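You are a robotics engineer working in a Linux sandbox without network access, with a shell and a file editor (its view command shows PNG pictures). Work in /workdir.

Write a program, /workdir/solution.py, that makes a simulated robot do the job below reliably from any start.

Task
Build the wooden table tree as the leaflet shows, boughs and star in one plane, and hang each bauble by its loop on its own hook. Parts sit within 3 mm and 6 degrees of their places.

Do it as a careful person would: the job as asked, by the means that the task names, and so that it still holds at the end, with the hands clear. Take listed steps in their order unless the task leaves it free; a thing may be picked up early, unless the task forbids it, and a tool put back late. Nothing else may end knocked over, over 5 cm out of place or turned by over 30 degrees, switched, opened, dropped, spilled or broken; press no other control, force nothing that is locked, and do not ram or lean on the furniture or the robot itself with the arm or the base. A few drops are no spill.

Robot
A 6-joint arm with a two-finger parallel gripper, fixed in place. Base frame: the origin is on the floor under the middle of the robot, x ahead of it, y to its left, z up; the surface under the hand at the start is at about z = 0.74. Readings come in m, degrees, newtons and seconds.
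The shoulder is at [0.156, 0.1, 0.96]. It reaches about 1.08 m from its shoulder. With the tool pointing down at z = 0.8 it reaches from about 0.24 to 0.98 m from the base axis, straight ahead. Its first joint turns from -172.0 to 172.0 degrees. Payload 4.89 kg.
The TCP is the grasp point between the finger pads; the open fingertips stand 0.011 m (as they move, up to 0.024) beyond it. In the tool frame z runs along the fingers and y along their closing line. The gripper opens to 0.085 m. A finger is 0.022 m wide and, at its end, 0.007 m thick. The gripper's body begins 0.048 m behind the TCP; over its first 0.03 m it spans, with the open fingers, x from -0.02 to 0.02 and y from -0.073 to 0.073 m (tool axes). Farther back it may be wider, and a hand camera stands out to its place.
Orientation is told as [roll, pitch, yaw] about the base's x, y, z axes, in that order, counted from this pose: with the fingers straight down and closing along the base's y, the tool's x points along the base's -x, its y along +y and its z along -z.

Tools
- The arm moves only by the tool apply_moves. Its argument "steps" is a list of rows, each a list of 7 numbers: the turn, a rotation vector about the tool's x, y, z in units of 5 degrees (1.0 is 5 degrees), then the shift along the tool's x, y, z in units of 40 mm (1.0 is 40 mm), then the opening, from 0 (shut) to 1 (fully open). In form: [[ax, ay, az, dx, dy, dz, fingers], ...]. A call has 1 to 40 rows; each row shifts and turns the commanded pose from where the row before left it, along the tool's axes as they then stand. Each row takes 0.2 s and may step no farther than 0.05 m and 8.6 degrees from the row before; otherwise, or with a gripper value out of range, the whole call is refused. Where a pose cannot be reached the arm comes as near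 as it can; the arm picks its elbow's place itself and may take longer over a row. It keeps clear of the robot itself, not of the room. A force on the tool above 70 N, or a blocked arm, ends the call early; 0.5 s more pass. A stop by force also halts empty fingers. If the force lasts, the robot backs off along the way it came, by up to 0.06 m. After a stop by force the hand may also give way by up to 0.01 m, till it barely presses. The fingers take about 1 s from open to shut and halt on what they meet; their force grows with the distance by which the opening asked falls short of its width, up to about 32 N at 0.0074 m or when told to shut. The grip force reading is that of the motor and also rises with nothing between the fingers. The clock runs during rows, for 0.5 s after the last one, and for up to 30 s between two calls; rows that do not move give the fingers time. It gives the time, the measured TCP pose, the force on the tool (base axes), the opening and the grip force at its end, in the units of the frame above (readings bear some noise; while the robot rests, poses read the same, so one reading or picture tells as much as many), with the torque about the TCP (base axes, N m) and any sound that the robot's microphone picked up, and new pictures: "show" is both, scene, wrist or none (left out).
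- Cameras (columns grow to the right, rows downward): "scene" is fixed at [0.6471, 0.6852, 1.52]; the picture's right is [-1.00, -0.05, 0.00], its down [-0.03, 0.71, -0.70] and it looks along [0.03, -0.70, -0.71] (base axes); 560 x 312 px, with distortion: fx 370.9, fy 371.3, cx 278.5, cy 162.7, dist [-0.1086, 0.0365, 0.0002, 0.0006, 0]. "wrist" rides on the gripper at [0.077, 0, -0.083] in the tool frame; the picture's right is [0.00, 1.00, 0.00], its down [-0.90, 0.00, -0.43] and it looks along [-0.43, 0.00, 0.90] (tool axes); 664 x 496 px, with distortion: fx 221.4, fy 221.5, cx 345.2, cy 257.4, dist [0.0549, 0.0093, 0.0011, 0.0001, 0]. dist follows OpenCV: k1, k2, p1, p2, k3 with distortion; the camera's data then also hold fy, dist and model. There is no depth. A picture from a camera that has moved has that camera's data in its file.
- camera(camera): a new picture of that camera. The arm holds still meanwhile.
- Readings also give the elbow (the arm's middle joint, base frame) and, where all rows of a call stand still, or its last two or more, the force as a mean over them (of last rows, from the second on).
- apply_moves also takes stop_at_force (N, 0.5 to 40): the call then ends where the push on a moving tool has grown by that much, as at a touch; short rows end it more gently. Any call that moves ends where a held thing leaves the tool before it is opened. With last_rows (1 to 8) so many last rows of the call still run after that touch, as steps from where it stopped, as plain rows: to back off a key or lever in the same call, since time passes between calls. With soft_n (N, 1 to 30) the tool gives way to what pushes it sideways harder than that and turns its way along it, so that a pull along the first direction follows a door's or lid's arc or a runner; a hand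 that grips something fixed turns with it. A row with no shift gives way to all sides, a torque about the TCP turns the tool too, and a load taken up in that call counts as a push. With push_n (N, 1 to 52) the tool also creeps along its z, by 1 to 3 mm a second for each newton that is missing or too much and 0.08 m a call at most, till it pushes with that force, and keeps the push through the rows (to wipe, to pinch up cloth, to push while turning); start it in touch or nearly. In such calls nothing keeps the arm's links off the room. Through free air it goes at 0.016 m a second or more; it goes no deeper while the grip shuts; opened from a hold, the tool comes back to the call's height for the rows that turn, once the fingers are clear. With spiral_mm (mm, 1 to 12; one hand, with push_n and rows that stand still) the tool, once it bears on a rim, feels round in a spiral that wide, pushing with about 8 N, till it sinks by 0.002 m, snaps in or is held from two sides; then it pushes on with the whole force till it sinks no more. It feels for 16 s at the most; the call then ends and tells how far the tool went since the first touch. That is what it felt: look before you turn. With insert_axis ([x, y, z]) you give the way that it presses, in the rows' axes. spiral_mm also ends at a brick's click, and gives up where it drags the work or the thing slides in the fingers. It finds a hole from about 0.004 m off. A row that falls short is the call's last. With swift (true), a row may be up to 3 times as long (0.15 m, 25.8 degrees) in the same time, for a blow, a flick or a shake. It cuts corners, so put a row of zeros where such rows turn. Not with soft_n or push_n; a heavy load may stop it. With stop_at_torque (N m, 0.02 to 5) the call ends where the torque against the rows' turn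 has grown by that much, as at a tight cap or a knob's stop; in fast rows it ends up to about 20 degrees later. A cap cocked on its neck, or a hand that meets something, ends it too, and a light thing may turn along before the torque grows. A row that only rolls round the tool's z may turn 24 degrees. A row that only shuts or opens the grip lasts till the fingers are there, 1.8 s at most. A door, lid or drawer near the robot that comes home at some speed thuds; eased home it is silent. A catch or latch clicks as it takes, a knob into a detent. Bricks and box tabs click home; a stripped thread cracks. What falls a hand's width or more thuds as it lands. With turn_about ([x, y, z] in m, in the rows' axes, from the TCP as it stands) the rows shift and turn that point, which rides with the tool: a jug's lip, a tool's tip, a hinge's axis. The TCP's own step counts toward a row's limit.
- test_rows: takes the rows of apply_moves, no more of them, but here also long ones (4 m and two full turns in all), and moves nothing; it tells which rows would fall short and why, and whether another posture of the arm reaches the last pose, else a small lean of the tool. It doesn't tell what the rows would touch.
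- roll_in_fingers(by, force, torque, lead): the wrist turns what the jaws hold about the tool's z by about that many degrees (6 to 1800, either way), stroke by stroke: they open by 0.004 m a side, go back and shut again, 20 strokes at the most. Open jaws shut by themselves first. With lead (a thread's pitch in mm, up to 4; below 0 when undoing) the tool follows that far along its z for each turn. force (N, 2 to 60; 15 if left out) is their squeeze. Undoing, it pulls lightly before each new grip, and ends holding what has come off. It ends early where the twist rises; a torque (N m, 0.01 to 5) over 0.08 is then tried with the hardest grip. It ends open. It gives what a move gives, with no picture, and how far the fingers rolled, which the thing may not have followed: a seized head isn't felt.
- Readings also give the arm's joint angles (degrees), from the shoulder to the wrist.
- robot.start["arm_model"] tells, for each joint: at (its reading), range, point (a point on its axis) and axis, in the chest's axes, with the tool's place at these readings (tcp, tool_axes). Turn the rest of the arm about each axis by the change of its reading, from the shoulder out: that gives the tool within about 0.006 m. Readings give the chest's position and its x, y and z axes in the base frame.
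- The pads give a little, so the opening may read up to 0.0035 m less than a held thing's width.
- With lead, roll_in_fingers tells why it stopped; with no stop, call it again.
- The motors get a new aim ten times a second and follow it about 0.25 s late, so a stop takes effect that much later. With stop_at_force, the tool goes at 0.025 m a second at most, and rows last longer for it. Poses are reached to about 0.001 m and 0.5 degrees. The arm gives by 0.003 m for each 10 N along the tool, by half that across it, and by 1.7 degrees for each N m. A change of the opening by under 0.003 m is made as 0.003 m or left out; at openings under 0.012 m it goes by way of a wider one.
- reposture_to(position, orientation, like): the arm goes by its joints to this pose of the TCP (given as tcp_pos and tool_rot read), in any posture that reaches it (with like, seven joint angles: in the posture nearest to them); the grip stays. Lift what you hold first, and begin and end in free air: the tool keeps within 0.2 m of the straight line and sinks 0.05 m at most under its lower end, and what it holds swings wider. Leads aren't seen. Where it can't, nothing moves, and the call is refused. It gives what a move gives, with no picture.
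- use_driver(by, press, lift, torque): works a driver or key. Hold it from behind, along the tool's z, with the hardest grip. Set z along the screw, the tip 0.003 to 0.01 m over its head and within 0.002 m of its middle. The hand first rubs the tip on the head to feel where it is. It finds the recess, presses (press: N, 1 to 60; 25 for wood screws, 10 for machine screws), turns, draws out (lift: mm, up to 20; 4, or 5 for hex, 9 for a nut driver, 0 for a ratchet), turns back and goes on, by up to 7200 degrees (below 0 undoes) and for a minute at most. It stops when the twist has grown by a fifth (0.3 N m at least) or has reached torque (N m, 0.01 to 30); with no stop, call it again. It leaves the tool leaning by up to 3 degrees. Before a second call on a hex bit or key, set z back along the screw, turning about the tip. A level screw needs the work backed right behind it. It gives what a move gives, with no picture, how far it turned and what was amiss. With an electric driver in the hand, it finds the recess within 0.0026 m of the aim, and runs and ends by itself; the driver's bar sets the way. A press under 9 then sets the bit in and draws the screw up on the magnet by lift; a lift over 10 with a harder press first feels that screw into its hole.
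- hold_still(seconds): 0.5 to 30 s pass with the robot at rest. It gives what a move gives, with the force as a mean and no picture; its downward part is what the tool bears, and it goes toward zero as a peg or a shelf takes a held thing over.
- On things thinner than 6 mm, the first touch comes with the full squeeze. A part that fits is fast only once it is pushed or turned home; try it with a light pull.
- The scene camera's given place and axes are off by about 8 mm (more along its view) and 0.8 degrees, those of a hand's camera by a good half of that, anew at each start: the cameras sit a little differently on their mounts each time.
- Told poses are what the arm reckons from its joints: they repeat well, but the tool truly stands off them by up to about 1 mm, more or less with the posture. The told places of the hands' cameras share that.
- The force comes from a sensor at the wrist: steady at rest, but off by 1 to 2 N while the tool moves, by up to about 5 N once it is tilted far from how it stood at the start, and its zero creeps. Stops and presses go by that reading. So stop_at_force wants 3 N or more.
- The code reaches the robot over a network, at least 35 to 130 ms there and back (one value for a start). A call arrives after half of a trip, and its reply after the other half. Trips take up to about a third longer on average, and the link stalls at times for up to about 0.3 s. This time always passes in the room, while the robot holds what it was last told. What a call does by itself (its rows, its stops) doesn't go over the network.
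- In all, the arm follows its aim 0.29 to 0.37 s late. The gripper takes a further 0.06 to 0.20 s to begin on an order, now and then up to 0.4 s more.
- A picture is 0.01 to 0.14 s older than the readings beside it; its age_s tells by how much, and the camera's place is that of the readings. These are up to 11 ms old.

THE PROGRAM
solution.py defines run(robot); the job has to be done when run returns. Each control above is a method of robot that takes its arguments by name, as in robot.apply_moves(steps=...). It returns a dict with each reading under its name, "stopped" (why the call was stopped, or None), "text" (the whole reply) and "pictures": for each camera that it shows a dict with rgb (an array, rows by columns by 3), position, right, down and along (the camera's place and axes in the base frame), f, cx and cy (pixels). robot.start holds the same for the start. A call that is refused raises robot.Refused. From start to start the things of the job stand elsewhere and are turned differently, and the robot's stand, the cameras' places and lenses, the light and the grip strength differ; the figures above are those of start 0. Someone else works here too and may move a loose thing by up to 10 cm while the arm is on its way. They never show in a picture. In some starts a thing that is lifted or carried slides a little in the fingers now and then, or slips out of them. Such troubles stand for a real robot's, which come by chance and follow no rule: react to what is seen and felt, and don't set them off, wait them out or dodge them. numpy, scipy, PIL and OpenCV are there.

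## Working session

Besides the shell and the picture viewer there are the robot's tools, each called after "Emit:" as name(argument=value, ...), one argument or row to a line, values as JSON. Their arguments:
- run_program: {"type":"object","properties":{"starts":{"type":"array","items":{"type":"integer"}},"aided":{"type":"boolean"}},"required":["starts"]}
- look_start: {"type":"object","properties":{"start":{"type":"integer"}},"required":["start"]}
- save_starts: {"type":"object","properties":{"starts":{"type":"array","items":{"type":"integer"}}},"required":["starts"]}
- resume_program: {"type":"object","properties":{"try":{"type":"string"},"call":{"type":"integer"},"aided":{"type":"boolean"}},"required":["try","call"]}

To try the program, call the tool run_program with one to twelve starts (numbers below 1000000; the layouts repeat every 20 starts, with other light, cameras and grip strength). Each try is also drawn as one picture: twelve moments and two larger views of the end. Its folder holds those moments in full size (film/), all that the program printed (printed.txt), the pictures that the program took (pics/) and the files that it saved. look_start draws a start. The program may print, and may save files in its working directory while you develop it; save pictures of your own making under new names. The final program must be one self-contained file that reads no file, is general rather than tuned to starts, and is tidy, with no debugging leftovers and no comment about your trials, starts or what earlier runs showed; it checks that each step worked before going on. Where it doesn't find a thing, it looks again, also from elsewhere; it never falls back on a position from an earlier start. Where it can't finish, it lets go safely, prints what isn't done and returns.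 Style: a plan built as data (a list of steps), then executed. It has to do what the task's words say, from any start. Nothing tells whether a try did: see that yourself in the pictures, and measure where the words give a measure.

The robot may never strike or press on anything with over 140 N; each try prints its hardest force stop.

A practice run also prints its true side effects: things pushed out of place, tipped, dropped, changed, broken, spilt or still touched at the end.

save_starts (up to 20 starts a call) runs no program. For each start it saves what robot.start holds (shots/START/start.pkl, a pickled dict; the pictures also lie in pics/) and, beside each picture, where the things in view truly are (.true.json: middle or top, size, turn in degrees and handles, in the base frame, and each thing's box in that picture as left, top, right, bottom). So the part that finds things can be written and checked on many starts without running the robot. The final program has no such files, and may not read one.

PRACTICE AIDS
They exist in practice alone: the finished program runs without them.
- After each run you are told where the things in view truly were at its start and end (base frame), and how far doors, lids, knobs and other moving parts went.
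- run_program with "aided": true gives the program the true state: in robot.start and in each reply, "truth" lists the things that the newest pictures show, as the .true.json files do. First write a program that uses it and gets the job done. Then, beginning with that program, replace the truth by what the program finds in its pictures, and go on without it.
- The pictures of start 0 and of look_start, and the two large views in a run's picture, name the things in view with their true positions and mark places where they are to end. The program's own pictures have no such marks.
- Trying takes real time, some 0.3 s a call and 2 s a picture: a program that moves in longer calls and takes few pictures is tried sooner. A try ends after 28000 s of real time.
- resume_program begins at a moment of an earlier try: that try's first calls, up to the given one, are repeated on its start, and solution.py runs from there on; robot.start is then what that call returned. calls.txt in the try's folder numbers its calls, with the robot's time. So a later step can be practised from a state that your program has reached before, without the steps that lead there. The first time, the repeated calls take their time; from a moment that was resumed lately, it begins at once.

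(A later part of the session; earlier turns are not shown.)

```bash
cd /workdir && cat src/e_room.py src/f_arm.py src/g_plan.py
```

```text
# ---------------------------------------------------------------- where the arm can go

SHOULDER = np.array([0.06, 0.0, 0.96])  # on the first joint's axis
UPPER_ARM, FOREARM, SIDE_STEP, WRIST_LINK, HAND_LENGTH = 0.425, 0.392, 0.134, 0.1, 0.242
JOINT_LOW = np.array([-106.5, -90, 11, -63, 22, -171])  # the first keeps the forearm off the stand's mast
JOINT_HIGH = np.array([168, 110, 155, 269, 158, 171])
JOINT_SPARE = np.array([0.5, 2, 3, 3, 3, 8])  # what a plan leaves for corrections
LINK_SIZES = np.array([(62, 62, 260), (52, 60, 52), (52, 52, 70)]) * MM
CLUTTER = 0.11  # how high the things stand that the job has no use for
ROOMY = 0.03  # gaps wider than this are not worked out


def posture(poses):
    """For each tool pose: the joint angles, and the poses of the forearm and the two wrist housings."""
    x, y, z, place = np.moveaxis(poses[:, :3], 2, 0)
    wrist = place - HAND_LENGTH * z - SHOULDER
    swing = np.arctan2(wrist[:, 1], wrist[:, 0]) - np.arcsin(np.minimum(SIDE_STEP / norm(wrist[:, :2]), 1))
    out = np.c_[np.cos(swing), np.sin(swing), 0 * swing]
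    side = np.cross(Z, out)
    link = unit(np.cross(z, side))
    end = wrist - WRIST_LINK * link - SIDE_STEP * side
    bend = np.arccos(np.clip((norm(end) ** 2 - UPPER_ARM ** 2 - FOREARM ** 2) / (2 * UPPER_ARM * FOREARM), -1, 1))
    lift = (np.arctan2(np.sum(end * out, 1), end[:, 2])
            - np.arctan2(FOREARM * np.sin(bend), UPPER_ARM + FOREARM * np.cos(bend)))
    elbow = UPPER_ARM * (np.sin(lift)[:, None] * out + np.cos(lift)[:, None] * Z)
    joints = np.c_[swing, lift, bend, lift + bend - np.arctan2(-link[:, 2], np.sum(link * out, 1)),
                   np.arccos(np.sum(z * side, 1)), np.arctan2(np.sum(y * link, 1), -np.sum(x * link, 1))]
    links = np.tile(np.eye(4), (len(poses), 3, 1, 1))
    for i, (middle, along) in enumerate((((elbow + end) / 2, unit(end - elbow)),
                                         (end + 0.09 * side, link), (end + SIDE_STEP * side, link))):
        links[:, i, :3] = np.stack([np.cross(side, along), side, along, SHOULDER + middle], 2)
    return np.degrees(joints), links


def separation(A, a, B, b):
    """A lower bound for the gaps between pairs of boxes with these poses and half sizes."""
    u, v = A[:, :3, :3], B[:, :3, :3]
    rows_u, rows_v = u.swapaxes(1, 2), v.swapaxes(1, 2)
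    crossed = np.cross(rows_u[:, :, None], rows_v[:, None]).reshape(-1, 9, 3)
    axes = np.concatenate([rows_u, rows_v, unit(crossed)], 1)
    between_middles = np.abs(axes @ (A - B)[:, :3, 3:])
    return (between_middles - np.abs(axes @ u) @ a[..., None] - np.abs(axes @ v) @ b[..., None]).max((1, 2))


class Room:
    """Tells how near the arm, the hand and its load come to a list of (shape, pose) pairs."""

    def __init__(self, things, spare=0.0):
        self.low, self.high = JOINT_LOW + spare * JOINT_SPARE, JOINT_HIGH - spare * JOINT_SPARE
        self.boxes = np.array([T @ box for shape, T in things for box, _ in shape.bulk])
        self.sizes = np.array([size for shape, _ in things for _, size in shape.bulk])

    def gaps(self, poses, gap, load=None):
        """The narrowest gap at each tool pose; below zero where the arm cannot take it."""
        poses = np.array(poses)
        joints, links = posture(poses)
        bulk = hand_shape(round(gap, 3)).bulk + ([(load[1] @ box, size) for box, size in load[0].bulk] if load else [])
        boxes = np.concatenate([links, poses[:, None] @ np.array([box for box, _ in bulk])], 1)
        sizes = np.r_[LINK_SIZES, [size for _, size in bulk]]
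        offsets = np.einsum("pmoi,oij->pmoj", boxes[:, :, None, :3, 3] - self.boxes[:, :3, 3], self.boxes[:, :3, :3])
        rough = norm(np.maximum(np.abs(offsets) - self.sizes, 0)) - norm(sizes)[:, None]
        p, m, o = np.nonzero(rough < ROOMY)
        gaps = np.minimum(np.minimum(joints - self.low, self.high - joints).min(1) * 0.01, ROOMY)
        np.minimum.at(gaps, p, separation(boxes[p, m], sizes[m], self.boxes[o], self.sizes[o]))
        return gaps


def line(A, B, stride=0.02, turn=6.0):
    """Poses from A straight to B, turning the way round that the wrist allows."""
    joints, _ = posture(np.array([A, B]))
    swivel = np.diff(joints[:, 0] - joints[:, 5])[0]
    distance, angle = apart(A, B)
    swivel *= angle > 45 or abs(swivel) > 180
    rest = turn_of(upright((0, 0, 0), -swivel) @ B @ inverse(A))
    count = max(1, math.ceil(max(distance / stride, (abs(swivel) + norm(rest)) / turn)))
    shares = np.arange(1, count + 1)[:, None] / count
    poses = np.tile(A, (count, 1, 1))
    turns = Rotation.from_rotvec(shares * swivel * Z, degrees=True) * Rotation.from_rotvec(shares * rest, degrees=True)
    poses[:, :3, :3] = turns.as_matrix() @ A[:3, :3]
    poses[:, :3, 3] += shares * (B - A)[:3, 3]
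    return poses


def path(*stops, stride=0.02):
    return np.concatenate([stops[:1]] + [line(A, B, stride) for A, B in zip(stops, stops[1:])])


def waypoints(end):
    """Poses by way of which to get to or from a pose, each with whether it is close to being straight above it."""
    outward = (end[:3, 3] - SHOULDER) * (1, 1, 0)
    bases = [end, end @ pose((0, 0, -0.06))] + [shifted(end, 0.05 * heading(yaw_of(end) + turn)) for turn in (0, 90, 180, 270)]
    bases += [shifted(end, -0.5 * max(norm(outward) - 0.5, 0.1) * unit(outward))]
    bases += [upright(SHOULDER, turn) @ pose(-SHOULDER) @ shifted(end, 0.55 * unit(outward) - outward) for turn in (0, -25, 25)]
    return [(shifted(base, (z - base[2, 3]) * Z), norm((base - end)[:2, 3]) < 0.07) for base in bases
            for z in [base[2, 3]] + [z for z in (0.91, 0.96, 1.03, 1.1, 1.17) if z > base[2, 3] + 0.02]]


def route(things, start, goal, gap, load):
    """The stops of a short and roomy way between two tool poses, or None.

    Low down it only rises from the start and sinks to the goal, since not all on the table is known.
    """
    room, lofty = Room(things), Room(things + [(TABLETOP, pose((0, 0, TABLE + CLUTTER)))])
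    nodes, columns = [start, goal], [0, 1]
    for column, end in enumerate((start, goal)):
        for node, above in waypoints(end)[1:]:
            nodes.append(node)
            columns.append(column if above else None)
    gaps, places = room.gaps(nodes, gap, load), np.array(nodes)[:, :3, 3]
    usable = np.flatnonzero(np.where(np.equal(columns, None), lofty.gaps(nodes, gap, load), gaps) > min(*gaps[:2], 4 * MM) - MM)

    def tightness(i, j):
        """The detour that it is worth to avoid this leg."""
        poses = line(nodes[i], nodes[j])
        wanted = np.min([gaps[k] - MM + 0.1 * np.maximum(norm(poses[:, :3, 3] - places[k]) - 0.06, 0) for k in (0, 1)], 0)
        distance, angle = apart(nodes[i], nodes[j])
        low = columns[i] == columns[j] is not None or (distance < 0.12 and angle < 20 and j == 1)
        found = (room if low else lofty).gaps(poses, gap, load)
        if np.any(found < np.minimum(wanted, 4 * MM)):
            return math.inf
        return 30 * max(np.max(np.minimum(wanted, 0.025) - found), 0)

    queue, reached = [(0.0, 0.0, True, [0])], set()
    while queue and gaps[1] > 0:
        estimate, length, checked, way = heapq.heappop(queue)
        if way[-1] in reached:
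            continue
        if not checked:
            extra = tightness(*way[-2:])
            if extra < math.inf:
                heapq.heappush(queue, (estimate + extra, length + extra, True, way))
        elif way[-1] == 1:
            return [nodes[i] for i in way[1:]]
        else:
            reached.add(way[-1])
            for i in usable:
                further = length + 0.03 + norm(places[i] - places[way[-1]])
                heapq.heappush(queue, (further + 1.3 * norm(places[i] - places[1]), further, False, way + [i]))
    return None


# ---------------------------------------------------------------- moving

FULLY_OPEN = 0.085
TOUCH = 3.5  # newtons


class Arm:
    """The robot's calls, in terms of poses."""

    def __init__(self, robot):
        self.robot, self.mount, self.opening = robot, np.eye(4), FULLY_OPEN
        self.read(robot.start)

    def read(self, reply):
        self.reply, self.gap = reply, reply["finger_gap"]
        self.stopped = reply["stopped"] or next((key for key in reply if key.startswith("out of reach")), None)
        self.pose = pose(reply["tcp_pos"])
        turn = Rotation.from_euler("xyz", reply["tool_rot"], degrees=True)
        self.pose[:3, :3] = turn.as_matrix() @ np.diag([-1.0, 1.0, -1.0])

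    @property
    def opening_now(self):
        """The gap that the fingers have or are about to have."""
        return self.opening or self.gap

    def move(self, *stops, stride=0.04, rest=0, show=None, **options):
        """Goes straight from stop to stop, then rests for some rows; tells whether nothing stopped it."""
        poses = [self.pose]
        for stop in stops:
            poses += [poses[-1]] * (len(poses) > 1) + list(line(poses[-1], stop, stride, turn=8.0))
        poses += [poses[-1]] * rest
        steps = [inverse(A) @ B for A, B in zip(poses, poses[1:])]
        rows = [[*(turn_of(step) / 5).tolist(), *(step[:3, 3] / 0.04).tolist(), self.opening / FULLY_OPEN]
                for step in steps]
        for first in range(0, len(rows), 40):
            if show and first + 40 >= len(rows):
                options["show"] = show
            self.read(self.robot.apply_moves(steps=rows[first:first + 40], **options))
            if self.stopped:
                return False
        return True

    def go(self, *stops, **options):
        """A move through free air."""
        if not self.move(*stops, **options):
            raise Trouble(self.stopped)

    def feel(self, *stops, stride, force=TOUCH, **options):
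        """A move that ends at a touch; tells whether it got all the way."""
        if not self.move(*stops, stride=stride, stop_at_force=force, **options) and "force" not in self.stopped:
            raise Trouble(self.stopped)
        return not self.stopped

    def view(self):
        return View(self.reply["pictures"]["wrist"], self.mount, self.pose, self.gap)

    def look(self, *stops, stride=0.04):
        self.go(*stops, stride=stride, rest=2, show="wrist")
        return self.view()

    def fingers(self, opening):
        self.opening = opening
        self.move(rest=2)


# ---------------------------------------------------------------- the plan

BOUGH_HALVES = {"long bough": 112, "medium bough": 80, "short bough": 48}
BAUBLE_BOUGHS = {"red": "long bough", "silver": "medium bough", "blue": "short bough"}
PADS = 12 * MM * Z  # the middle of the finger pads in the tool frame
HANGING = HOOK[1][1] * MM + 1.9 * MM - LOOP_RADIUS - LOOP_HEIGHT  # a hung ball's height over its bough's underside

KINDS = {
    "foot": Kind(FOOT, "dark", (FOOT_HEIGHT,), (0.018, 0.018), (0, 45), 90, merit=1.5),
    "trunk": Kind(TRUNK, "brown", (0.035, 0.055, 0.085, 0.115, 0.145), (0.014, 0.014), (0, 30, 60), 90, 0.016, 1.05),
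    "star": Kind(STAR, "gold", (0.04, 0.05), (0.04, 0.014), (0, -25, 25), 180, 0.014, 1.25),
    **{name: Kind(bough_shape(half, hole), "green", (0.017,), (2 * half * MM, BOUGH_WIDTH), width=BOUGH_WIDTH)
       for (name, half), hole in zip(BOUGH_HALVES.items(), (16.8, 12.8, 8.8))},
    **{f"{colour} bauble {number}": Kind(BAUBLE, colour, (0.0,), (0.022, 0.022), (0, 60, 120), 180, 0.028, 1.0)
       for colour in BAUBLE_BOUGHS for number in (1, 2)},
}


@dataclasses.dataclass(frozen=True)
class Step:
    """Bring a part to a place in the frame of what takes it."""
    action: str
    part: str
    onto: str
    place: tuple
    top: float = 0.0  # the height in that frame above which it is free
    mouth: float = 0.0  # the height from which on it is a close fit


PLAN = [
    Step("seat", "trunk", "foot", (0, 0, FOOT_FLOOR), FOOT_HEIGHT, FOOT_HEIGHT),
    Step("seat", "long bough", "trunk", (0, 0, 82 * MM), TRUNK_HEIGHT, 146 * MM),
    Step("seat", "medium bough", "trunk", (0, 0, 146 * MM), TRUNK_HEIGHT, 210 * MM),
    Step("seat", "short bough", "trunk", (0, 0, 210 * MM), TRUNK_HEIGHT, TRUNK_HEIGHT),
    Step("seat", "star", "trunk", (0, 0, 210 * MM + BOUGH_HEIGHT), TRUNK_HEIGHT, TRUNK_HEIGHT),
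] + [
    Step("hang", f"{colour} bauble {number}", bough, (side * (BOUGH_HALVES[bough] + HOOK[1][0]) * MM, 0, HANGING))
    for colour, bough in BAUBLE_BOUGHS.items() for number, side in ((1, 1), (2, -1))
]


def grips(kind):
    """The ways to hold a part, as (cost, tool pose in the part's frame); the fingers close along its y."""
    tip = finger_reach(kind.width)
    if kind.shape is TRUNK:
        return [((lean - 48) / 15, tool_pose((0, 0, 0.115), 0, lean)) for lean in (48, 56, 64)]
    if kind.shape is STAR:
        return [(abs(lean - 25) / 20, tool_pose((0, 0, 0.056), 0, lean)) for lean in (0, 12, 25, 37, 48)]
    ways = []
    for lean in range(10, 56, 5):
        sine, cosine = math.sin(math.radians(lean)), math.cos(math.radians(lean))
        if kind.shape is BAUBLE:
            inset = (BALL_RADIUS - BALL_SUNK - 1.5 * MM) / (sine + cosine)
            ways.append((abs(lean - 28) / 15, tool_pose((0, 0, 0), 0, lean) @ pose((inset - 11 * MM, 0, inset - tip))))
        else:
            for back, roll in itertools.product(np.arange(0, 0.3 * kind.patch[0], 0.008), (0, -10, 10, -18, 18)):
                tips = pose((-back, 0, (2.5 + 11 * sine + 0.5 * abs(roll)) * MM), roll * X)
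                ways.append((abs(lean - 28) / 25 + (back / 0.04) ** 2 + abs(roll) / 5,
                             tips @ tool_pose((0, 0, 0), 0, lean) @ pose(-tip * Z)))
    return ways


def squared(kind, held):
    """A part's pose in the tool frame once the fingers have pressed it straight between them."""
    if kind.shape is not BAUBLE:
        twist = np.degrees(np.cross(held[:3, 1], np.sign(held[1, 1]) * Y))
        held = pose(PADS, twist) @ pose(-PADS) @ held
    return shifted(held, carry(inverse(held), PADS)[1] * held[:3, 1])


def attitudes(step):
    """The ways a part may come to its place, as (cost, pose in the frame of what takes it)."""
    if step.action == "seat":
        return [(0.0, upright(step.place, yaw)) for yaw in range(0, 360, KINDS[step.part].period)]
    facing = upright(step.place, 180 * (step.place[0] > 0)) @ pose(LOOP_HEIGHT * Z)
    return [((yaw / 16) ** 2 + (pitch / 14) ** 2 + (roll / 18) ** 2,
             facing @ pose(turn=yaw * Z) @ pose(turn=roll * X) @ pose(turn=pitch * Y) @ pose(-LOOP_HEIGHT * Z))
            for yaw in range(-36, 37, 12) for pitch in range(-20, 21, 10) for roll in range(-32, 33, 8)]


def lead_in(step, attitude):
    """The part's poses from in front of its place into it, in the frame of what takes it."""
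    if step.action == "seat":
        return [shifted(attitude, (step.top + 0.03 - step.place[2]) * Z), attitude]
    out = np.sign(step.place[0]) * X
    run, rise = (np.array(HOOK[2]) - HOOK[1]) * MM
    at_tip = shifted(attitude, run * out + (rise + LOOP_RADIUS - 1.9 * MM) * Z)
    threaded = shifted(attitude, -2 * MM * out + (LOOP_RADIUS - 1.4 * MM) * Z)
    return [shifted(at_tip, 0.02 * out + 2 * MM * Z), at_tip, threaded, shifted(attitude, -2 * MM * out + 1.5 * MM * Z)]


def hover(grasp, kind):
    """Where the open hand waits before it closes in on a part."""
    return grasp @ pose((0, 0, -0.06)) if kind.shape is TRUNK else shifted(grasp, 0.05 * Z)


def backed_off(tool):
    return tool @ pose((0, 0, -0.06))


def opening_for(kind):
    return kind.width + (0.014 if kind.shape is BAUBLE else 0.02)


def best_way(step, things, stances, holds):
    """The cheapest (cost, stance, grip, attitude) that is clear from the pick-up to the retreat, or None.

    things maps names to (shape, pose); stances are the poses that the part may be taken to stand in, or None if held.
    """
    kind, frame = KINDS[step.part], things[step.onto][1]
    others = {name: thing for name, thing in things.items() if name != step.part}
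    room = Room(list(others.values()), 0.4 if stances is None else 1.0)
    beside = Room([thing for name, thing in others.items() if name not in (step.onto, "foot", "holder", "short bough")
                   or name == "short bough" and step.part not in ("star", "blue bauble 1", "blue bauble 2")])
    opening = opening_for(kind)

    @functools.cache
    def can_take(i, j):
        grasp, load = stances[i] @ holds[j][1], (kind.shape, inverse(holds[j][1]))
        return (room.gaps(path(hover(grasp, kind), grasp), opening).min() > MM / 2
                and beside.gaps(path(shifted(grasp, 0.01 * Z), shifted(grasp, 0.05 * Z)), kind.width, load).min() > MM)

    @functools.cache
    def can_bring(j, k):
        grip = holds[j][1] if stances is None else inverse(squared(kind, inverse(holds[j][1])))
        way = path(*[frame @ T @ grip for T in lead_in(step, arrivals[k][1])])
        return (room.gaps(path(way[-1], backed_off(way[-1])), opening).min() > MM
                and room.gaps(way, kind.width).min() > MM
                and beside.gaps(way, kind.width, (kind.shape, inverse(grip))).min() > MM)

    arrivals = attitudes(step)
    for cost, j, k in sorted((hold[0] + arrival[0], j, k) for j, hold in enumerate(holds) for k, arrival in enumerate(arrivals)):
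        takes = [None] if stances is None else [stance for i, stance in enumerate(stances) if can_take(i, j)]
        if takes and can_bring(j, k):
            return cost, takes, holds[j][1], arrivals[k][1]
    return None
```

```bash
cd /workdir && cat src/h_job.py
```

```text
# ---------------------------------------------------------------- what is where

SEEN = 0.62  # the share of a thing's edges that the pictures must bear out
LOOKOUT = 1.15  # a height well above everything on the table
FOOT_VIEWS = ((-0.03, -0.14, 1.10, -50, 10), (-0.08, 0, 1.12, 25, 25), (0.03, 0.18, 1.12, -30, 15))
LEAFLET_VIEWS = ((-0.03, 0.13, 1.08, 0, 0), (-0.03, -0.13, 1.08, 0, 0), (-0.03, -0.12, 1.07, 65, 20), (-0.07, 0, 1.07, 0, 30),
                 (-0.03, 0.12, 1.07, -65, 20), (0, 0, 1.09, 100, -10), (0, 0, 1.09, -90, -10))  # ahead, left, z, yaw, lean


def bearing(place):
    return math.degrees(math.atan2(place[1] - SHOULDER[1], place[0] - SHOULDER[0]))


class Bench:
    """Keeps track of the things on the table and in the hand, and moves the hand among them."""

    def __init__(self, robot):
        self.arm = Arm(robot)
        self.things = {"table": (TABLETOP, pose((0, 0, TABLE)))}
        self.carriers = {}  # what each thing rests on
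        self.load = None  # the shape in the hand, with its pose in the tool frame

    def where(self, name):
        return self.things[name][1]

    def put(self, name, T):
        """Notes a new pose for a thing, and takes along what rests on it."""
        change = T @ inverse(self.where(name))
        self.things[name] = (self.things[name][0], T)
        for other in self.things:
            if self.carriers.get(other) == name:
                self.put(other, change @ self.where(other))

    def others(self, *names):
        return [thing for name, thing in self.things.items() if name not in names]

    def is_clear(self, *stops, margin=2 * MM):
        return Room(self.others()).gaps(path(*stops), self.arm.opening_now, self.load).min() > margin

    def way_to(self, goal, margin=0.0):
        if self.is_clear(goal, margin=margin):
            return route(self.others(), self.arm.pose, goal, self.arm.opening_now, self.load)

    def glances(self, middle, *asides):
        """Goes to a pose and takes pictures from beside it, as far as there is room."""
        stops, views = self.way_to(middle), []
        if stops is None:
            raise Trouble("there is no clear way")
        for aside in asides:
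            spots = [middle @ pose(aside * share * Y) for share in (1, 0.7, -1, 0.4)]
            views.append(self.arm.look(*stops, next((spot for spot in spots if self.is_clear(middle, spot)), middle)))
            stops = []
        return views

    def views_from(self, frame, table):
        views = []
        for ahead, left, z, yaw, lean in table:
            stops = self.way_to(frame @ tool_pose((ahead, left, z - frame[2, 3]), yaw, lean), 0.015)
            if stops:
                views.append(self.arm.look(*stops))
        return views

    def views_round(self, place, swings, distance=0.28):
        """Pictures of a place from as many of these sides as the arm can get to."""
        views = []
        for swing in swings:
            goals = (tool_pose(place, bearing(place) + swing, lean) @ pose((-0.05, 0, -distance - extra))
                     for extra in (0, 0.06) for lean in (25, 10, 40))
            stops = next(filter(None, (self.way_to(goal, 0.02) for goal in goals)), None)
            if stops:
                views.append(self.arm.look(*stops))
        return views

    def screened(self, views, name):
        """The views with all but the named thing in the way."""
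        return [view.behind(*self.others(name), *([(self.load[0], view.tool @ self.load[1])] if self.load else []))
                for view in views]

    def measure(self, name, views, slack, pivot=(0, 0, 0), turns=(0,)):
        """Fits a thing to the views near where it is thought to be; tells whether it is there."""
        shape, T = self.things[name]
        views = self.screened(views, name)
        found = best_fit(shape, [T @ pose(turn=turn * Z) for turn in turns], views, slack, pivot=pivot)
        seen = found.support > SEEN - 0.08 * (shape is BAUBLE)
        if seen:
            self.put(name, found.pose)
        return seen

    def survey(self):
        """Finds the foot, checks the camera's mount on the leaflet's print, and finds the other things."""
        arm = self.arm
        scene = View(arm.reply["pictures"]["scene"])
        views = [View(arm.reply["pictures"]["wrist"], None, arm.pose, arm.gap)]
        arm.opening = 0.05
        arm.move(shifted(arm.pose, (LOOKOUT - arm.pose[2, 3]) * Z))
        for swing in (0, 25, -25, 50, -50, 80, -80):
            yaw = bearing(scene.at_height([scene.middle], TABLE)[0]) + swing
            views.append(arm.look(tool_pose((*(SHOULDER + 0.47 * heading(yaw))[:2], LOOKOUT), yaw, 10)))
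            foot = find(KINDS["foot"], views[-1:], SHOULDER + 0.55 * heading(yaw), 0.45, TABLE)
            if foot is not None:
                break
        else:
            raise Trouble("the foot is nowhere to be seen")
        centre = foot[:3, 3]
        overview = [views[-1]] + self.views_from(upright(centre, bearing(centre)), FOOT_VIEWS)
        views += overview[1:]
        for swings in ((), (-60, 0, 60), (-100, 100, 30)):
            views += self.views_round(centre, swings, 0.36)
            leaflet = find_leaflet(calibrate(views)[2], centre)
            if leaflet is not None:
                break
        else:
            raise Trouble("the leaflet is nowhere to be seen")
        self.things["leaflet"] = (LEAFLET, leaflet)
        views += self.views_from(leaflet @ pose(turn=90 * Z), LEAFLET_VIEWS)
        arm.mount, _, points = calibrate(views)
        for view in views:
            view.camera = view.told @ arm.mount
        self.things["leaflet"] = (LEAFLET, find_leaflet(points, centre))
        for name in ("foot", "trunk", *BOUGH_HALVES, "board"):
            if not self.recognise(name, overview, centre, 0.55):
                self.search(name, centre, 0.55)

    def recognise(self, name, views, around, reach):
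        """Looks through the views for a thing, and notes it with all that comes with it."""
        if name == "board":
            T = find_board(views, around, reach)
        else:
            T = find(KINDS[name], views, around, reach, TABLE + HOLDER_FLOOR * (name == "trunk"), 8)
        if T is None:
            return False
        self.things[name] = (BOARD if name == "board" else KINDS[name].shape, T)
        if name == "trunk":
            self.things["holder"] = (HOLDER, shifted(T, -HOLDER_FLOOR * Z))
        if name == "board":
            for colour, x, y in PACKING:
                part = "star" if colour == "gold" else f"{colour} bauble {1 + (x > 0)}"
                height = BOARD_HEIGHT + (BALL_RADIUS - BALL_SUNK) * (part != "star")
                self.things[part] = (KINDS[part].shape, T @ pose((x, y, height)))
                self.carriers[part] = "board"
        return True

    def search(self, name, around, reach):
        for swings in ((-45, 0, 45), (-90, 20, 90)):
            if self.recognise(name, self.views_round(around, swings), around, reach):
                return
        raise Trouble(f"the {name} is nowhere to be seen")


# ---------------------------------------------------------------- the job

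STANDING = {FOOT: (4, 4, 0.5, 0, 0, 3), TRUNK: (4, 4, 0, 0.7, 0.7, 5), STAR: (5, 5, 0.4, 0.5, 0.5, 6), BAUBLE: (4, 4, 0.7, 4, 4, 15)}
SLIDES = (np.arange(-4, 4.1, 4 / 3), [0], np.arange(-20, 4.1), [0], np.arange(-18, 18.1, 1.2), [0])
PECKS = [0.9 * MM * math.sqrt(i) * heading(137.5 * i) for i in range(12)]
WIGGLE = ((1, 0, 3), (0, 1, -3), (-1, 0, 3), (0, -1, -3), (0, 0, 0))  # mm along x and y, degrees about z
PUSH = 5.0  # newtons


class Job(Bench):
    """Carries out the plan's steps."""

    def __init__(self, robot):
        super().__init__(robot)
        self.done = set()

    def stances(self, name, things):
        return [things[name][1] @ pose(turn=yaw * Z) for yaw in range(0, 360, KINDS[name].period)]

    def choose_plane(self):
        """Of the two planes that the square trunk allows, takes the one in which the rest is easier."""
        def cost(turn):
            things, total = dict(self.things), 0.0
            things["trunk"] = (TRUNK, self.where("trunk") @ pose(turn=turn * Z))
            for step in PLAN[1:]:
                way = best_way(step, things, self.stances(step.part, things), grips(KINDS[step.part]))
                total += 100 if way is None else way[0] ** 2
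                things[step.part] = (KINDS[step.part].shape, things[step.onto][1] @ pose(step.place))
            return total
        self.put("trunk", self.where("trunk") @ pose(turn=min((0, 90), key=cost) * Z))

    def take(self, step):
        name, kind, arm = step.part, KINDS[step.part], self.arm
        slack = STANDING.get(kind.shape, (5, 5, 0.3, 0, 0, 5))
        arm.opening = opening_for(kind)
        for _ in range(5):
            way = best_way(step, self.things, self.stances(name, self.things), grips(kind))
            if way is None:
                raise Trouble(f"the {name} cannot be reached")
            _, stances, grip, _ = way
            stance = min(stances, key=lambda T: abs(wrap(yaw_of(T) - bearing(T[:3, 3]))))
            self.put(name, stance)
            views = self.glances(hover(stance @ grip, kind), 0.045, 0.0)
            if not self.measure(name, views, slack, turns=(0, 20, -20, 40, -40) if kind.shape is TRUNK else (0,)):
                self.search("board" if self.carriers.get(name) == "board" else name, stance[:3, 3], 0.15)
                continue
            distance, angle = apart(stance, self.where(name))
            if distance > 0.01 or angle > 12:
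                continue
            grasp = upright(self.where(name)[:3, 3], yaw_of(self.where(name))) @ grip
            if arm.feel(hover(grasp, kind), grasp, stride=0.005, rest=2, show="wrist"):
                view = arm.view()
                if fit(kind.shape, self.where(name), self.screened([view], name), slack, (2, 2)).support > SEEN - 0.1:
                    self.measure(name, views + [view], slack)
                    self.load = (kind.shape, squared(kind, inverse(arm.pose) @ self.where(name)))
                    arm.fingers(0.0)
                    if abs(arm.gap - kind.width + 1.5 * MM) < 3 * MM:
                        del self.things[name]
                        arm.go(shifted(arm.pose, 0.05 * Z), stride=0.01)
                        return
                    self.load = None
                    arm.fingers(opening_for(kind))
            arm.move(hover(grasp, kind), stride=0.01)
        raise Trouble(f"the {name} would not be picked up")

    def check_load(self, name, *views):
        """Measures how the part sits in the fingers, where it may have slid."""
        shape, held = self.load
        views = [view.behind(*self.others()).from_tool() for view in views]
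        if shape is BAUBLE:
            starts = [held @ pose(up * MM * Z, roll * X) for up in (0, 2.5, -2.5, -5, -7.5) for roll in (0, -8, 8)]
            found = best_fit(shape, starts, views, (0.3, 1.5, 2, 6, 1, 8), (4, 3, 2, 2))
        else:
            pads = carry(inverse(held), PADS)
            found = fit(shape, held, views, (2, 2, 0.7, 2, 0.7, 2) if shape is TRUNK else (0.5, 2, 0.4, 2, 0.5, 2))
            if found.support < 0.9:
                slid = best_fit(shape, scan(shape, held, views, SLIDES, pads, 16), views, (1.5, 2, 3, 2, 3, 2), (4, 3, 2, 2), pads)
                found = slid if slid.support > found.support + 0.08 else found
        if found.support < SEEN - 0.1:
            raise Trouble(f"the {name} does not sit in the fingers as it should")
        self.load = (shape, found.pose)

    def line_up(self, step):
        """Brings the load in front of its place and measures both; gives the load's poses from there on."""
        for _ in range(4):
            way = best_way(step, self.things, None, [(0.0, inverse(self.load[1]))])
            if way is None:
                raise Trouble(f"the {step.part} cannot be brought to its place")
            before, stages = self.where(step.onto), lead_in(step, way[3])
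            middle = before @ stages[0] @ inverse(self.load[1])
            if step.action == "hang":
                middle = next(T for T in (shifted(middle, up * Z) for up in (0.06, 0.03, 0)) if self.is_clear(middle, T, margin=0))
            views = self.glances(middle, 0.045, -0.045)
            self.check_load(step.part, *views)
            if step.onto == "foot":
                there = self.measure("foot", views, (4, 4, 0, 0, 0, 3))
                self.put("foot", fit(FOOT_HOLE, self.where("foot"), self.screened(views, "foot"), (1, 1, 0, 0, 0, 3), (3, 2, 2)).pose)
            elif step.onto == "trunk":
                there = self.measure("trunk", views, (3, 3, 0.3, 1, 1, 1), (0, 0, 0.03))
            else:
                there = self.measure(step.onto, views, (3, 3, 0.7, 1.5, 2, 2))
            if not there:
                self.search("foot", self.where("foot")[:3, 3], 0.15)
            elif apart(before, self.where(step.onto))[0] < 0.012:
                return [self.where(step.onto) @ stage for stage in stages]
        raise Trouble(f"the {step.onto} would not stay in its place")

    def off(self, T):
        """Where the load is, seen from a pose."""
        return (inverse(T) @ self.arm.pose @ self.load[1])[:3, 3]

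    def aim(self, T):
        """Brings the load to a pose; the arm moves in small jumps, so it may take a second go."""
        for _ in range(2):
            self.arm.go(T @ inverse(self.load[1]), stride=0.01, rest=1)
            if np.abs(self.off(T)[:2]).max() < 0.5 * MM:
                break

    def sink(self, T, height, stride, force=TOUCH):
        """Lowers the load along a pose's z till it touches or has this height there; gives the height reached."""
        self.arm.feel(shifted(self.arm.pose, (height - self.off(T)[2]) * T[:3, 2]), stride=stride, force=force)
        return self.off(T)[2]

    def wiggle(self):
        """Presses lightly and works the load about, which frees it where it has jammed."""
        now, grip = self.arm.pose @ self.load[1], inverse(self.load[1])
        self.arm.go(*[now @ pose((x * MM, y * MM, -2 * MM), turn * Z) @ grip for x, y, turn in WIGGLE])

    def enter(self, home, mouth):
        """Feels for the close fit that begins at this height over the load's home; tells whether it is in."""
        if self.sink(home, mouth - 8 * MM, 0.0012, PUSH) > mouth - 5 * MM:
            self.wiggle()
            self.sink(home, mouth - 8 * MM, 0.0012, PUSH)
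        return self.off(home)[2] < mouth - 5 * MM

    def thread(self, step):
        """Brings the load over its place and works it in; gives its home."""
        above, home = self.line_up(step)
        mouth = step.mouth - step.place[2]
        self.arm.go(above @ inverse(self.load[1]), stride=0.02)
        for i, peck in enumerate(PECKS):
            if i == 0 and self.sink(home, mouth + 8 * MM, 0.005) > mouth + 11 * MM:
                break
            if i % 4 == 0:
                self.check_load(step.part, self.arm.look(shifted(self.arm.pose, (mouth + 8 * MM - self.off(home)[2]) * Z)))
            self.aim(home @ pose(peck + (mouth + 3 * MM) * Z))
            if self.enter(home, mouth):
                return home
        self.sink(home, self.off(home)[2] + apart(above, self.arm.pose @ self.load[1])[0], 0.005, 3 * PUSH)
        raise Trouble(f"the {step.part} does not go in")

    def seat(self, step):
        home = self.thread(step)
        for _ in range(6):
            if self.off(home)[2] < 6 * MM or self.sink(home, 4 * MM, 0.004, PUSH) < 6 * MM:
                self.sink(home, -4 * MM, 0.0012, 1.5 * PUSH)
            if self.off(home)[2] < 2 * MM:
                self.check_load(step.part, self.arm.look(self.arm.pose))
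                if self.off(home)[2] < 1.8 * MM:
                    return
            self.wiggle()
        raise Trouble(f"the {step.part} sticks before it is home")

    def hang(self, step):
        stages = self.line_up(step)
        tool = [stage @ inverse(self.load[1]) for stage in stages]
        self.arm.go(*(self.way_to(tool[0]) or tool[:1]), stride=0.02)
        if self.arm.feel(*tool[:3], stride=0.004, rest=2, show="wrist"):
            self.check_load(step.part, self.arm.view())
            if norm(carry(self.arm.pose @ self.load[1], LOOP_HEIGHT * Z) - carry(stages[2], LOOP_HEIGHT * Z)) < 4 * MM:
                self.arm.feel(stages[3] @ inverse(self.load[1]), stride=0.002)
                return
        self.arm.move(*[T for T in tool[1::-1] if apart(T, tool[2])[0] > apart(self.arm.pose, tool[2])[0]], stride=0.004)
        raise Trouble(f"the {step.part}'s loop has missed its hook")

    def let_go(self, step):
        arm, (shape, held) = self.arm, self.load
        self.things[step.part], self.carriers[step.part] = (shape, arm.pose @ held), step.onto
        self.load = None
        arm.fingers(opening_for(KINDS[step.part]))
        view = arm.look(backed_off(arm.pose), stride=0.012)
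        home = self.where(step.onto) @ pose(step.place)
        if step.action == "hang":
            self.put(step.part, home)
        seen = self.measure(step.part, [view], (3, 3, 2, 8, 8, 15) if shape is BAUBLE else (1, 1, 1, 1, 1, 2))
        miss = (inverse(home) @ self.where(step.part))[:3, 3]
        if not seen or norm(miss) > (0.008 if shape is BAUBLE else 0.003):
            raise Trouble(f"the {step.part} is not in its place")

    def recover(self, step):
        """Sorts out where the part is after something has gone wrong."""
        arm = self.arm
        arm.move(rest=2)
        if self.load and arm.gap < KINDS[step.part].width / 2:
            place, self.load = (arm.pose @ self.load[1])[:3, 3], None
            arm.fingers(0.05)
            self.search(step.part, np.r_[place[:2], TABLE], 0.3)

    def carry_out(self, step):
        if step is PLAN[1]:
            self.choose_plane()
        for _ in range(4):
            try:
                if not self.load:
                    self.take(step)
                getattr(self, step.action)(step)
                self.let_go(step)
                self.done.add(step)
                return
            except Trouble as trouble:
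                print(f"Trying again: {trouble}")
                self.recover(step)
        raise Trouble(f"the {step.part} could not be put in its place")


def run(robot):
    job = Job(robot)
    try:
        job.survey()
        for step in PLAN:
            job.carry_out(step)
    except (Trouble, robot.Refused) as trouble:
        print(f"Stopped: {trouble}")
    left = [step.part for step in PLAN if step not in job.done]
    print("Not done: " + ", ".join(left) if left else "The tree is built and its baubles hang.")
```

```bash
cd /workdir && cat dev/harness.py dev/tools.py dev/x7.py dev/db.sh dev/xb.sh dev/tr.sh dev/show.py; ls runs | tail -30; ls dev
```

```text
import pickle as _pickle, time as _time, traceback as _tb
np.set_printoptions(precision=2,suppress=True,linewidth=200)
_trace=open('trace.txt','w')
def _t(*a): print(*a,file=_trace,flush=True)
def _sp(T): return f"{np.round(T[:3,3]*1000,2)} yaw {yaw_of(T):.2f} up {np.round(np.degrees(T[:2,2]),2)}"
class _Spy:
    def __init__(s,robot): s._r=robot; s.log=[dict(robot.start,call='start',n=0)]; s.start=robot.start; s.Refused=robot.Refused; s.n=0; s.seen={}; s.fits=[]
    def __getattr__(s,name):
        f=getattr(s._r,name)
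        def call(**kw):
            r=f(**kw); s.n+=1
            s.log.append(dict(r,call=name,n=s.n,args={k:v for k,v in kw.items()}))
            opts={k:v for k,v in kw.items() if k!='steps'}
            if name=='apply_moves': _t(f"    #{s.n} t={r['time']} {len(kw['steps'])}r {opts or ''} {np.round(np.array(r['tcp_pos'])*1000,1)} F{r['contact_force']} gap {r['finger_gap']} {r['stopped'] or ''} {[v for k,v in r.items() if k.startswith('out of reach')] or ''} {r.get('sound') or ''}")
            return r
        return call
_names={id(v):k for k,v in globals().items() if isinstance(v,Shape)}; _names.update({id(k.shape):n for n,k in KINDS.items() if 'bough' in n})
_fit=fit; _depth=[0]
def fit(shape,T,views,slack,*a,**k):
    f=_fit(shape,T,views,slack,*a,**k)
    if not _depth[0]:
        D=inverse(T)@f.pose; _t(f"  fit{len(SPY.fits)} {_names.get(id(shape))} v{len(views)} sup {f.support:.2f} moved {D[:3,3]*1000} {turn_of(D)} doubt {f.doubt} -> {_sp(f.pose)}")
        SPY.fits.append(dict(shape=_names.get(id(shape)),T=T,slack=slack,a=a,k=k,pose=f.pose,support=f.support,views=[(v.n,v.camera,[(_names.get(id(s)),P) for s,P in v.blockers[1:]]) for v in views]))
    return f
_bf=best_fit
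def best_fit(shape,starts,views,slack,*a,**k):
    starts=list(starts); _depth[0]+=1
    try: fs=[fit(shape,T,views,slack,*a,**k) for T in starts]
    finally: _depth[0]-=1
    return fit(shape,starts[int(np.argmax([f.support for f in fs]))],views,slack,*a,**k)
_vi=View.__init__
def _vinit(self,*a,**k): _vi(self,*a,**k); self.n=SPY.n
View.__init__=_vinit
def _quiet(f):
    def g(*a,**k):
        _depth[0]+=1; t=_time.time()
        try: r=f(*a,**k)
        finally: _depth[0]-=1
        _t(f"  {f.__name__} {_names.get(id(getattr(a[0],'shape',None)),'')} {'None' if r is None else _sp(r) if isinstance(r,np.ndarray) else ''} {_time.time()-t:.1f}s"); return r
    return g
find,find_board,find_leaflet=_quiet(find),_quiet(find_board),_quiet(find_leaflet)
_bw=best_way
def best_way(step,things,stances,holds):
    t=_time.time(); r=_bw(step,things,stances,holds)
    if _depth[0]: return r
    _t(f"  way {step.part} {'None' if r is None else f'cost {r[0]:.2f} n{len(r[1])} lean {180-tilt_of(r[2]):.0f} grip {r[2][:3,3]*1000} att {turn_of(r[3])}'} {_time.time()-t:.1f}s"); return r
def _traced(cls,name):
    f=getattr(cls,name)
    def g(self,*a,**k):
        _t(f"== {name} {getattr(a[0],'part',a[0] if isinstance(a[0],str) else '') if a else ''} after #{SPY.n}")
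        try: return f(self,*a,**k)
        except Trouble as e: _t(f"!! {name}: {e}"); raise
    setattr(cls,name,g)
for _n in ('survey','take','seat','hang','let_go','search','recover','inspect','finish','put_back'):
    if hasattr(Job,_n): _traced(Job,_n)
_cp=Job.choose_plane
def _cpq(self):
    _depth[0]+=1
    try: _cp(self)
    finally: _depth[0]-=1
Job.choose_plane=_cpq
_cl=Job.check_load
def _clq(self,name,*views):
    h=self.load[1]; r=_cl(self,name,*views); D=inverse(h)@self.load[1]; _t(f"  load {'SLID' if abs(D[2,3])>.002 else ''} {D[:3,3]*1000} {turn_of(D)}"); return r
Job.check_load=_clq
_run=run
def run(robot):
    spy=_Spy(robot); globals()['SPY']=spy; t=_time.time()
    try: _run(spy)
    except Exception: _t(_tb.format_exc()); raise
    finally:
        _pickle.dump(spy.log,open('log.pkl','wb')); _pickle.dump(spy.fits,open('fits.pkl','wb')); _t(f'real {_time.time()-t:.0f}s cpu {_time.process_time():.0f}s')
import sys,pickle,glob,os,json
sys.path.insert(0,'/workdir/dev')
for f in sorted(glob.glob('/workdir/src/*.py')): exec(compile(open(f).read(),f,'exec'),globals())
np.set_printoptions(precision=2,suppress=True,linewidth=180)
def tool_of(r):
    T=pose(r['tcp_pos']); T[:3,:3]=Rotation.from_euler('xyz',r['tool_rot'],degrees=True).as_matrix()@np.diag([-1.,1,-1]); return T
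def loadviews(run,mount):
    return [View(r['pictures']['wrist'],mount,tool_of(r),r['finger_gap']) for r in pickle.load(open(f'/workdir/runs/{run}/log.pkl','rb')) if isinstance(r,dict) and r.get('pictures') and 'wrist' in r['pictures']]
def draw(view,items,sc=3,crop=True,pad=25,size=None,hand=False):
    im=np.ascontiguousarray(view.image.astype(np.uint8)[...,::-1]); im=(255*(im/255.)**0.8).astype(np.uint8)
    im=cv2.resize(im,None,fx=sc,fy=sc,interpolation=cv2.INTER_CUBIC); allp=[]
    for shape,T in items:
        idx,px,n,w=marks_in_sight(view,shape.seen_from(carry(inverse(T),view.eye)),T); allp.append(px)
        for p in px: cv2.circle(im,tuple(np.round(((p+.5)*sc-.5)*16).astype(int)),16,(255,0,255),-1,cv2.LINE_AA,4)
    if hand:
        s,T=view.blockers[0]
        for c in s.corners:
            P=carry(T,c); P=np.concatenate([a+(b-a)*np.linspace(0,1,12)[:,None] for a in P for b in P]); P=P[(P-view.eye)@view.camera[:3,2]>0.01]
            cv2.polylines(im,[cv2.convexHull((view.project(P)*sc).astype(np.int32))],True,(0,255,255),1)
    if crop and allp and len(np.concatenate(allp)):
        p=np.concatenate(allp); c=(p.min(0)+p.max(0))/2; h=(p.max(0)-p.min(0)).max()/2+pad
        im=cv2.getRectSubPix(im,(int(2*h*sc),int(2*h*sc)),tuple(float(x) for x in c*sc))
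    if size: im=cv2.resize(im,(size,int(size*im.shape[0]/im.shape[1])),interpolation=cv2.INTER_AREA)
    return im
def sheet(ims,cols,out='/workdir/v/a.png'):
    H=max(i.shape[0] for i in ims);W=max(i.shape[1] for i in ims)
    ims=[cv2.copyMakeBorder(i,0,H-i.shape[0],0,W-i.shape[1],0) for i in ims]
    while len(ims)%cols: ims.append(ims[0]*0)
    cv2.imwrite(out,np.vstack([np.hstack(ims[i:i+cols]) for i in range(0,len(ims),cols)]))
def sp(T): return f"{np.round(T[:3,3]*1000,2)} yaw {yaw_of(T):.2f} up {np.round(np.degrees(T[:2,2]),2)}"
def survey_run(n): return [os.path.basename(p) for p in glob.glob(f'/workdir/runs/00[789]_start{n}')][0]
def survey(n,mount=None): return loadviews(survey_run(n),mount)
def truths(n):
    out={}
    for r in pickle.load(open(f'/workdir/runs/{survey_run(n)}/log.pkl','rb')):
        for t in r.get('truth',[]): out[t['name'],tuple(t['centre'])]=t
    return list(out.values())
def true_of(ts,name): return [t for t in ts if name in t['name']]
SHAPES={k:v for k,v in list(globals().items()) if isinstance(v,Shape)}; SHAPES.update({n:k.shape for n,k in KINDS.items() if 'bough' in n})
_logs={}
def runlog(run):
    if run not in _logs: _logs[run]=(pickle.load(open(f'/workdir/runs/{run}/log.pkl','rb')),pickle.load(open(f'/workdir/runs/{run}/fits.pkl','rb')))
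    return _logs[run]
def fitviews(run,i):
    L,F=runlog(run); f=F[i]; V=[]
    for n,cam,bl in f['views']:
        r=L[n]; v=View(r['pictures']['wrist'],None,tool_of(r),r['finger_gap']); v.camera=cam; v.n=n; V.append(v.behind(*[(SHAPES[s],P) for s,P in bl if s]))
    return f,V
def _x(robot):
    job=Job(robot); job.survey(); rng=np.random.default_rng(int(robot.start['tcp_pos'][0]*1e4)); a=job.arm; drops=[]
    f=job.where('foot')
    for step in PLAN[:5]+PLAN[5::2]:
        try:
            if step.part=='trunk': W=dict(job.things)
            frame=f@pose((0,0,.006)); 
            job.things.setdefault('_',(Shape().block((0,1),(0,1),(0,1)),frame))
            job.take(Step('seat',step.part,'_',(0,0,0.2),0.2,0.2) if step.action=='seat' else Step('seat',step.part,'_',(0,0,0.15),0.1,0.1))
            top={'trunk':0.83}.get(step.part,0.95 if step.action=='hang' else 1.03)
            goal=tool_pose((*(f[:2,3]+(rng.uniform(-.1,.1,2) if step.action=='hang' else 0)),top+(0.115 if step.part=='trunk' else .03)),bearing(f[:3,3])+rng.uniform(-70,70),180-tilt_of(a.pose))
            P=path(a.pose,*job.way_to(goal)); k=int(len(P)*rng.uniform(.15,.95))
            a.go(*P[1:k:3],P[k],stride=.06); T=a.pose@job.load[1]; a.fingers(0.05); job.load=None; a.move(rest=5)
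            n0=SPY.n; V=job.views_round(np.r_[T[:2,3],TABLE],(-45,0,45))
            drops.append(dict(part=step.part,at=T,views=[v.n for v in V],mount=a.mount,things={k:(_names.get(id(s)),P) for k,(s,P) in job.things.items() if k!='_'}))
            t=[t for t in a.reply['truth'] if step.part.split()[0] in t['name'] and 'block' not in t['name'] and 'capless' not in t['name']]
            _t('DROP',step.part,T[:3,3].round(3),[(x['centre'],x['yaw'],x['tilt'],x['foot_top_z']) for x in t])
        except Exception as e: _t('fail',step.part,_tb.format_exc()); job.load=None
    _pickle.dump(drops,open('drops.pkl','wb'))
_run=_x
#!/bin/bash
cd /workdir; cat src/*.py dev/harness.py > solution.py
#!/bin/bash
cd /workdir; cat src/*.py dev/$1 > solution.py
#!/bin/bash
# tr.sh run from_pattern [lines]
awk -v p="$2" '$0~p{f=1} f' /workdir/runs/$1/trace.txt | sed "s/stopped in row \([0-9]*\): the force on the tool changed.*/STOP\1/; s/{.stop_at_force.: [0-9.]*/sf/; s/.show.: .wrist./pic/; s/doubt \[[^]]*\]//; s/[{},]//g; s/  */ /g" | cut -c1-170 | head -${3:-60}
exec(open('/workdir/dev/tools.py').read())
# show.py size cols run:fit[:view] ...   (size<0: whole picture)
size,cols=int(sys.argv[1]),int(sys.argv[2]); ims=[]; run=None
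for a in sys.argv[3:]:
    p=a.split(':')
    if '_' in p[0]: run=p.pop(0)
    f,V=fitviews(run,int(p[0]))
    for v in (V if len(p)<2 else [V[int(p[1])]]):
        im=np.ascontiguousarray(draw(v,[(SHAPES[f['shape']],f['pose'])],sc=4 if size>0 else 2,crop=size>0,size=abs(size))[::-1,::-1]); cv2.putText(im,f"{p[0]} #{v.n} {f['support']:.2f}",(3,14),0,0.5,(255,255,0),1); ims.append(im)
sheet(ims,cols)
009_start15
009_start16
009_start17
009_start18
009_start19
010_start0
011_start1
011_start2
011_start4
011_start5
012_start2
013_start2
014_start1
015_start2
015_start3
015_start4
015_start5
016_start5
017_start10
017_start11
017_start12
017_start13
017_start6
017_start7
017_start8
017_start9
018_start14
018_start15
018_start16
018_start17
base.py
cal0.py
db.sh
e1.py
e2.py
eye0.npy
harness.py
lay.py
meas0.py
meas1.py
mont.py
mounts.pkl
replay.py
show.py
t1.py
t10.py
t11.py
t12.py
t13.py
t14.py
t15.py
t16.py
t17.py
t18.py
t19.py
t2.py
t20.py
t21.py
t22.py
t23.py
t24.py
t25.py
t26.py
t27.py
t28.py
t29.py
t3.py
t30.py
t31.py
t32.py
t4.py
t5.py
t6.py
t7.py
t8.py
t9.py
tools.py
tr.sh
v1_solution.py
vis0.py
x1.py
x2.py
x3.py
x4.py
x5.py
x6.py
x7.py
x_common.py
xb.sh
```

```bash
cd /workdir && for n in 14 15 16 17; do echo == $n; grep -E "DROP|fail" runs/018_start$n/trace.txt; done; ls runs/018_start14 runs/018_start14/pics | head -60
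```

```text
== 14
fail trunk Traceback (most recent call last):
fail long bough Traceback (most recent call last):
fail medium bough Traceback (most recent call last):
fail short bough Traceback (most recent call last):
fail star Traceback (most recent call last):
DROP red bauble 1 [ 0.5  -0.27  0.93] [([0.467, -0.268, 0.75], -40.0, 114, [0.725, 0.775]), ([0.28, -0.284, 0.785], -134.0, 0, [0.762, 0.809])]
DROP silver bauble 1 [ 0.5  -0.23  0.92] [([0.393, 0.253, 0.011], 80.0, 106, [-0.013, 0.036]), ([0.32, -0.323, 0.785], -134.0, 0, [0.762, 0.809])]
fail blue bauble 1 Traceback (most recent call last):
== 15
fail trunk Traceback (most recent call last):
fail long bough Traceback (most recent call last):
fail medium bough Traceback (most recent call last):
fail short bough Traceback (most recent call last):
fail star Traceback (most recent call last):
DROP red bauble 1 [ 0.43 -0.25  0.88] [([0.408, -0.154, 0.751], 167.0, 108, [0.725, 0.777]), ([0.358, -0.321, 0.785], -135.0, 0, [0.762, 0.809])]
DROP silver bauble 1 [ 0.47 -0.26  0.92] [([0.465, -0.26, 0.763], 178.0, 27, [0.734, 0.791]), ([0.398, -0.361, 0.785], -135.0, 0, [0.762, 0.809])]
fail blue bauble 1 Traceback (most recent call last):
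== 16
fail trunk Traceback (most recent call last):
fail long bough Traceback (most recent call last):
fail medium bough Traceback (most recent call last):
fail short bough Traceback (most recent call last):
fail star Traceback (most recent call last):
fail red bauble 1 Traceback (most recent call last):
DROP silver bauble 1 [ 0.56 -0.15  0.86] [([0.556, -0.111, 0.751], -93.0, 109, [0.724, 0.777]), ([0.472, -0.184, 0.785], -157.0, 0, [0.762, 0.809])]
DROP blue bauble 1 [ 0.59 -0.19  0.89] [([0.581, -0.191, 0.767], -105.0, 85, [0.748, 0.785]), ([0.495, -0.235, 0.785], -157.0, 0, [0.762, 0.809])]
== 17
fail trunk Traceback (most recent call last):
fail long bough Traceback (most recent call last):
DROP medium bough [0.61 0.23 0.84] [([0.603, 0.215, 0.757], -7.0, 0, [0.74, 0.774])]
fail short bough Traceback (most recent call last):
fail star Traceback (most recent call last):
fail red bauble 1 Traceback (most recent call last):
fail silver bauble 1 Traceback (most recent call last):
DROP blue bauble 1 [ 0.62 -0.09  0.91] [([0.619, -0.056, 0.786], 44.0, 113, [0.761, 0.812]), ([0.67, -0.246, 0.785], -73.0, 0, [0.762, 0.809])]
runs/018_start14:
calls.txt
drops.pkl
film
film.png
fits.pkl
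log.pkl
pics
printed.txt
solution.py
trace.txt

runs/018_start14/pics:
000_scene.json
000_scene.png
000_wrist.json
000_wrist.png
002_wrist.json
002_wrist.png
003_wrist.json
003_wrist.png
005_wrist.json
005_wrist.png
006_wrist.json
006_wrist.png
008_wrist.json
008_wrist.png
009_wrist.json
009_wrist.png
011_wrist.json
011_wrist.png
012_wrist.json
012_wrist.png
014_wrist.json
014_wrist.png
015_wrist.json
015_wrist.png
017_wrist.json
017_wrist.png
019_wrist.json
019_wrist.png
021_wrist.json
021_wrist.png
022_wrist.json
022_wrist.png
027_wrist.json
027_wrist.png
029_wrist.json
029_wrist.png
030_wrist.json
030_wrist.png
035_wrist.json
035_wrist.png
037_wrist.json
037_wrist.png
038_wrist.json
038_wrist.png
043_wrist.json
043_wrist.png
045_wrist.json
```

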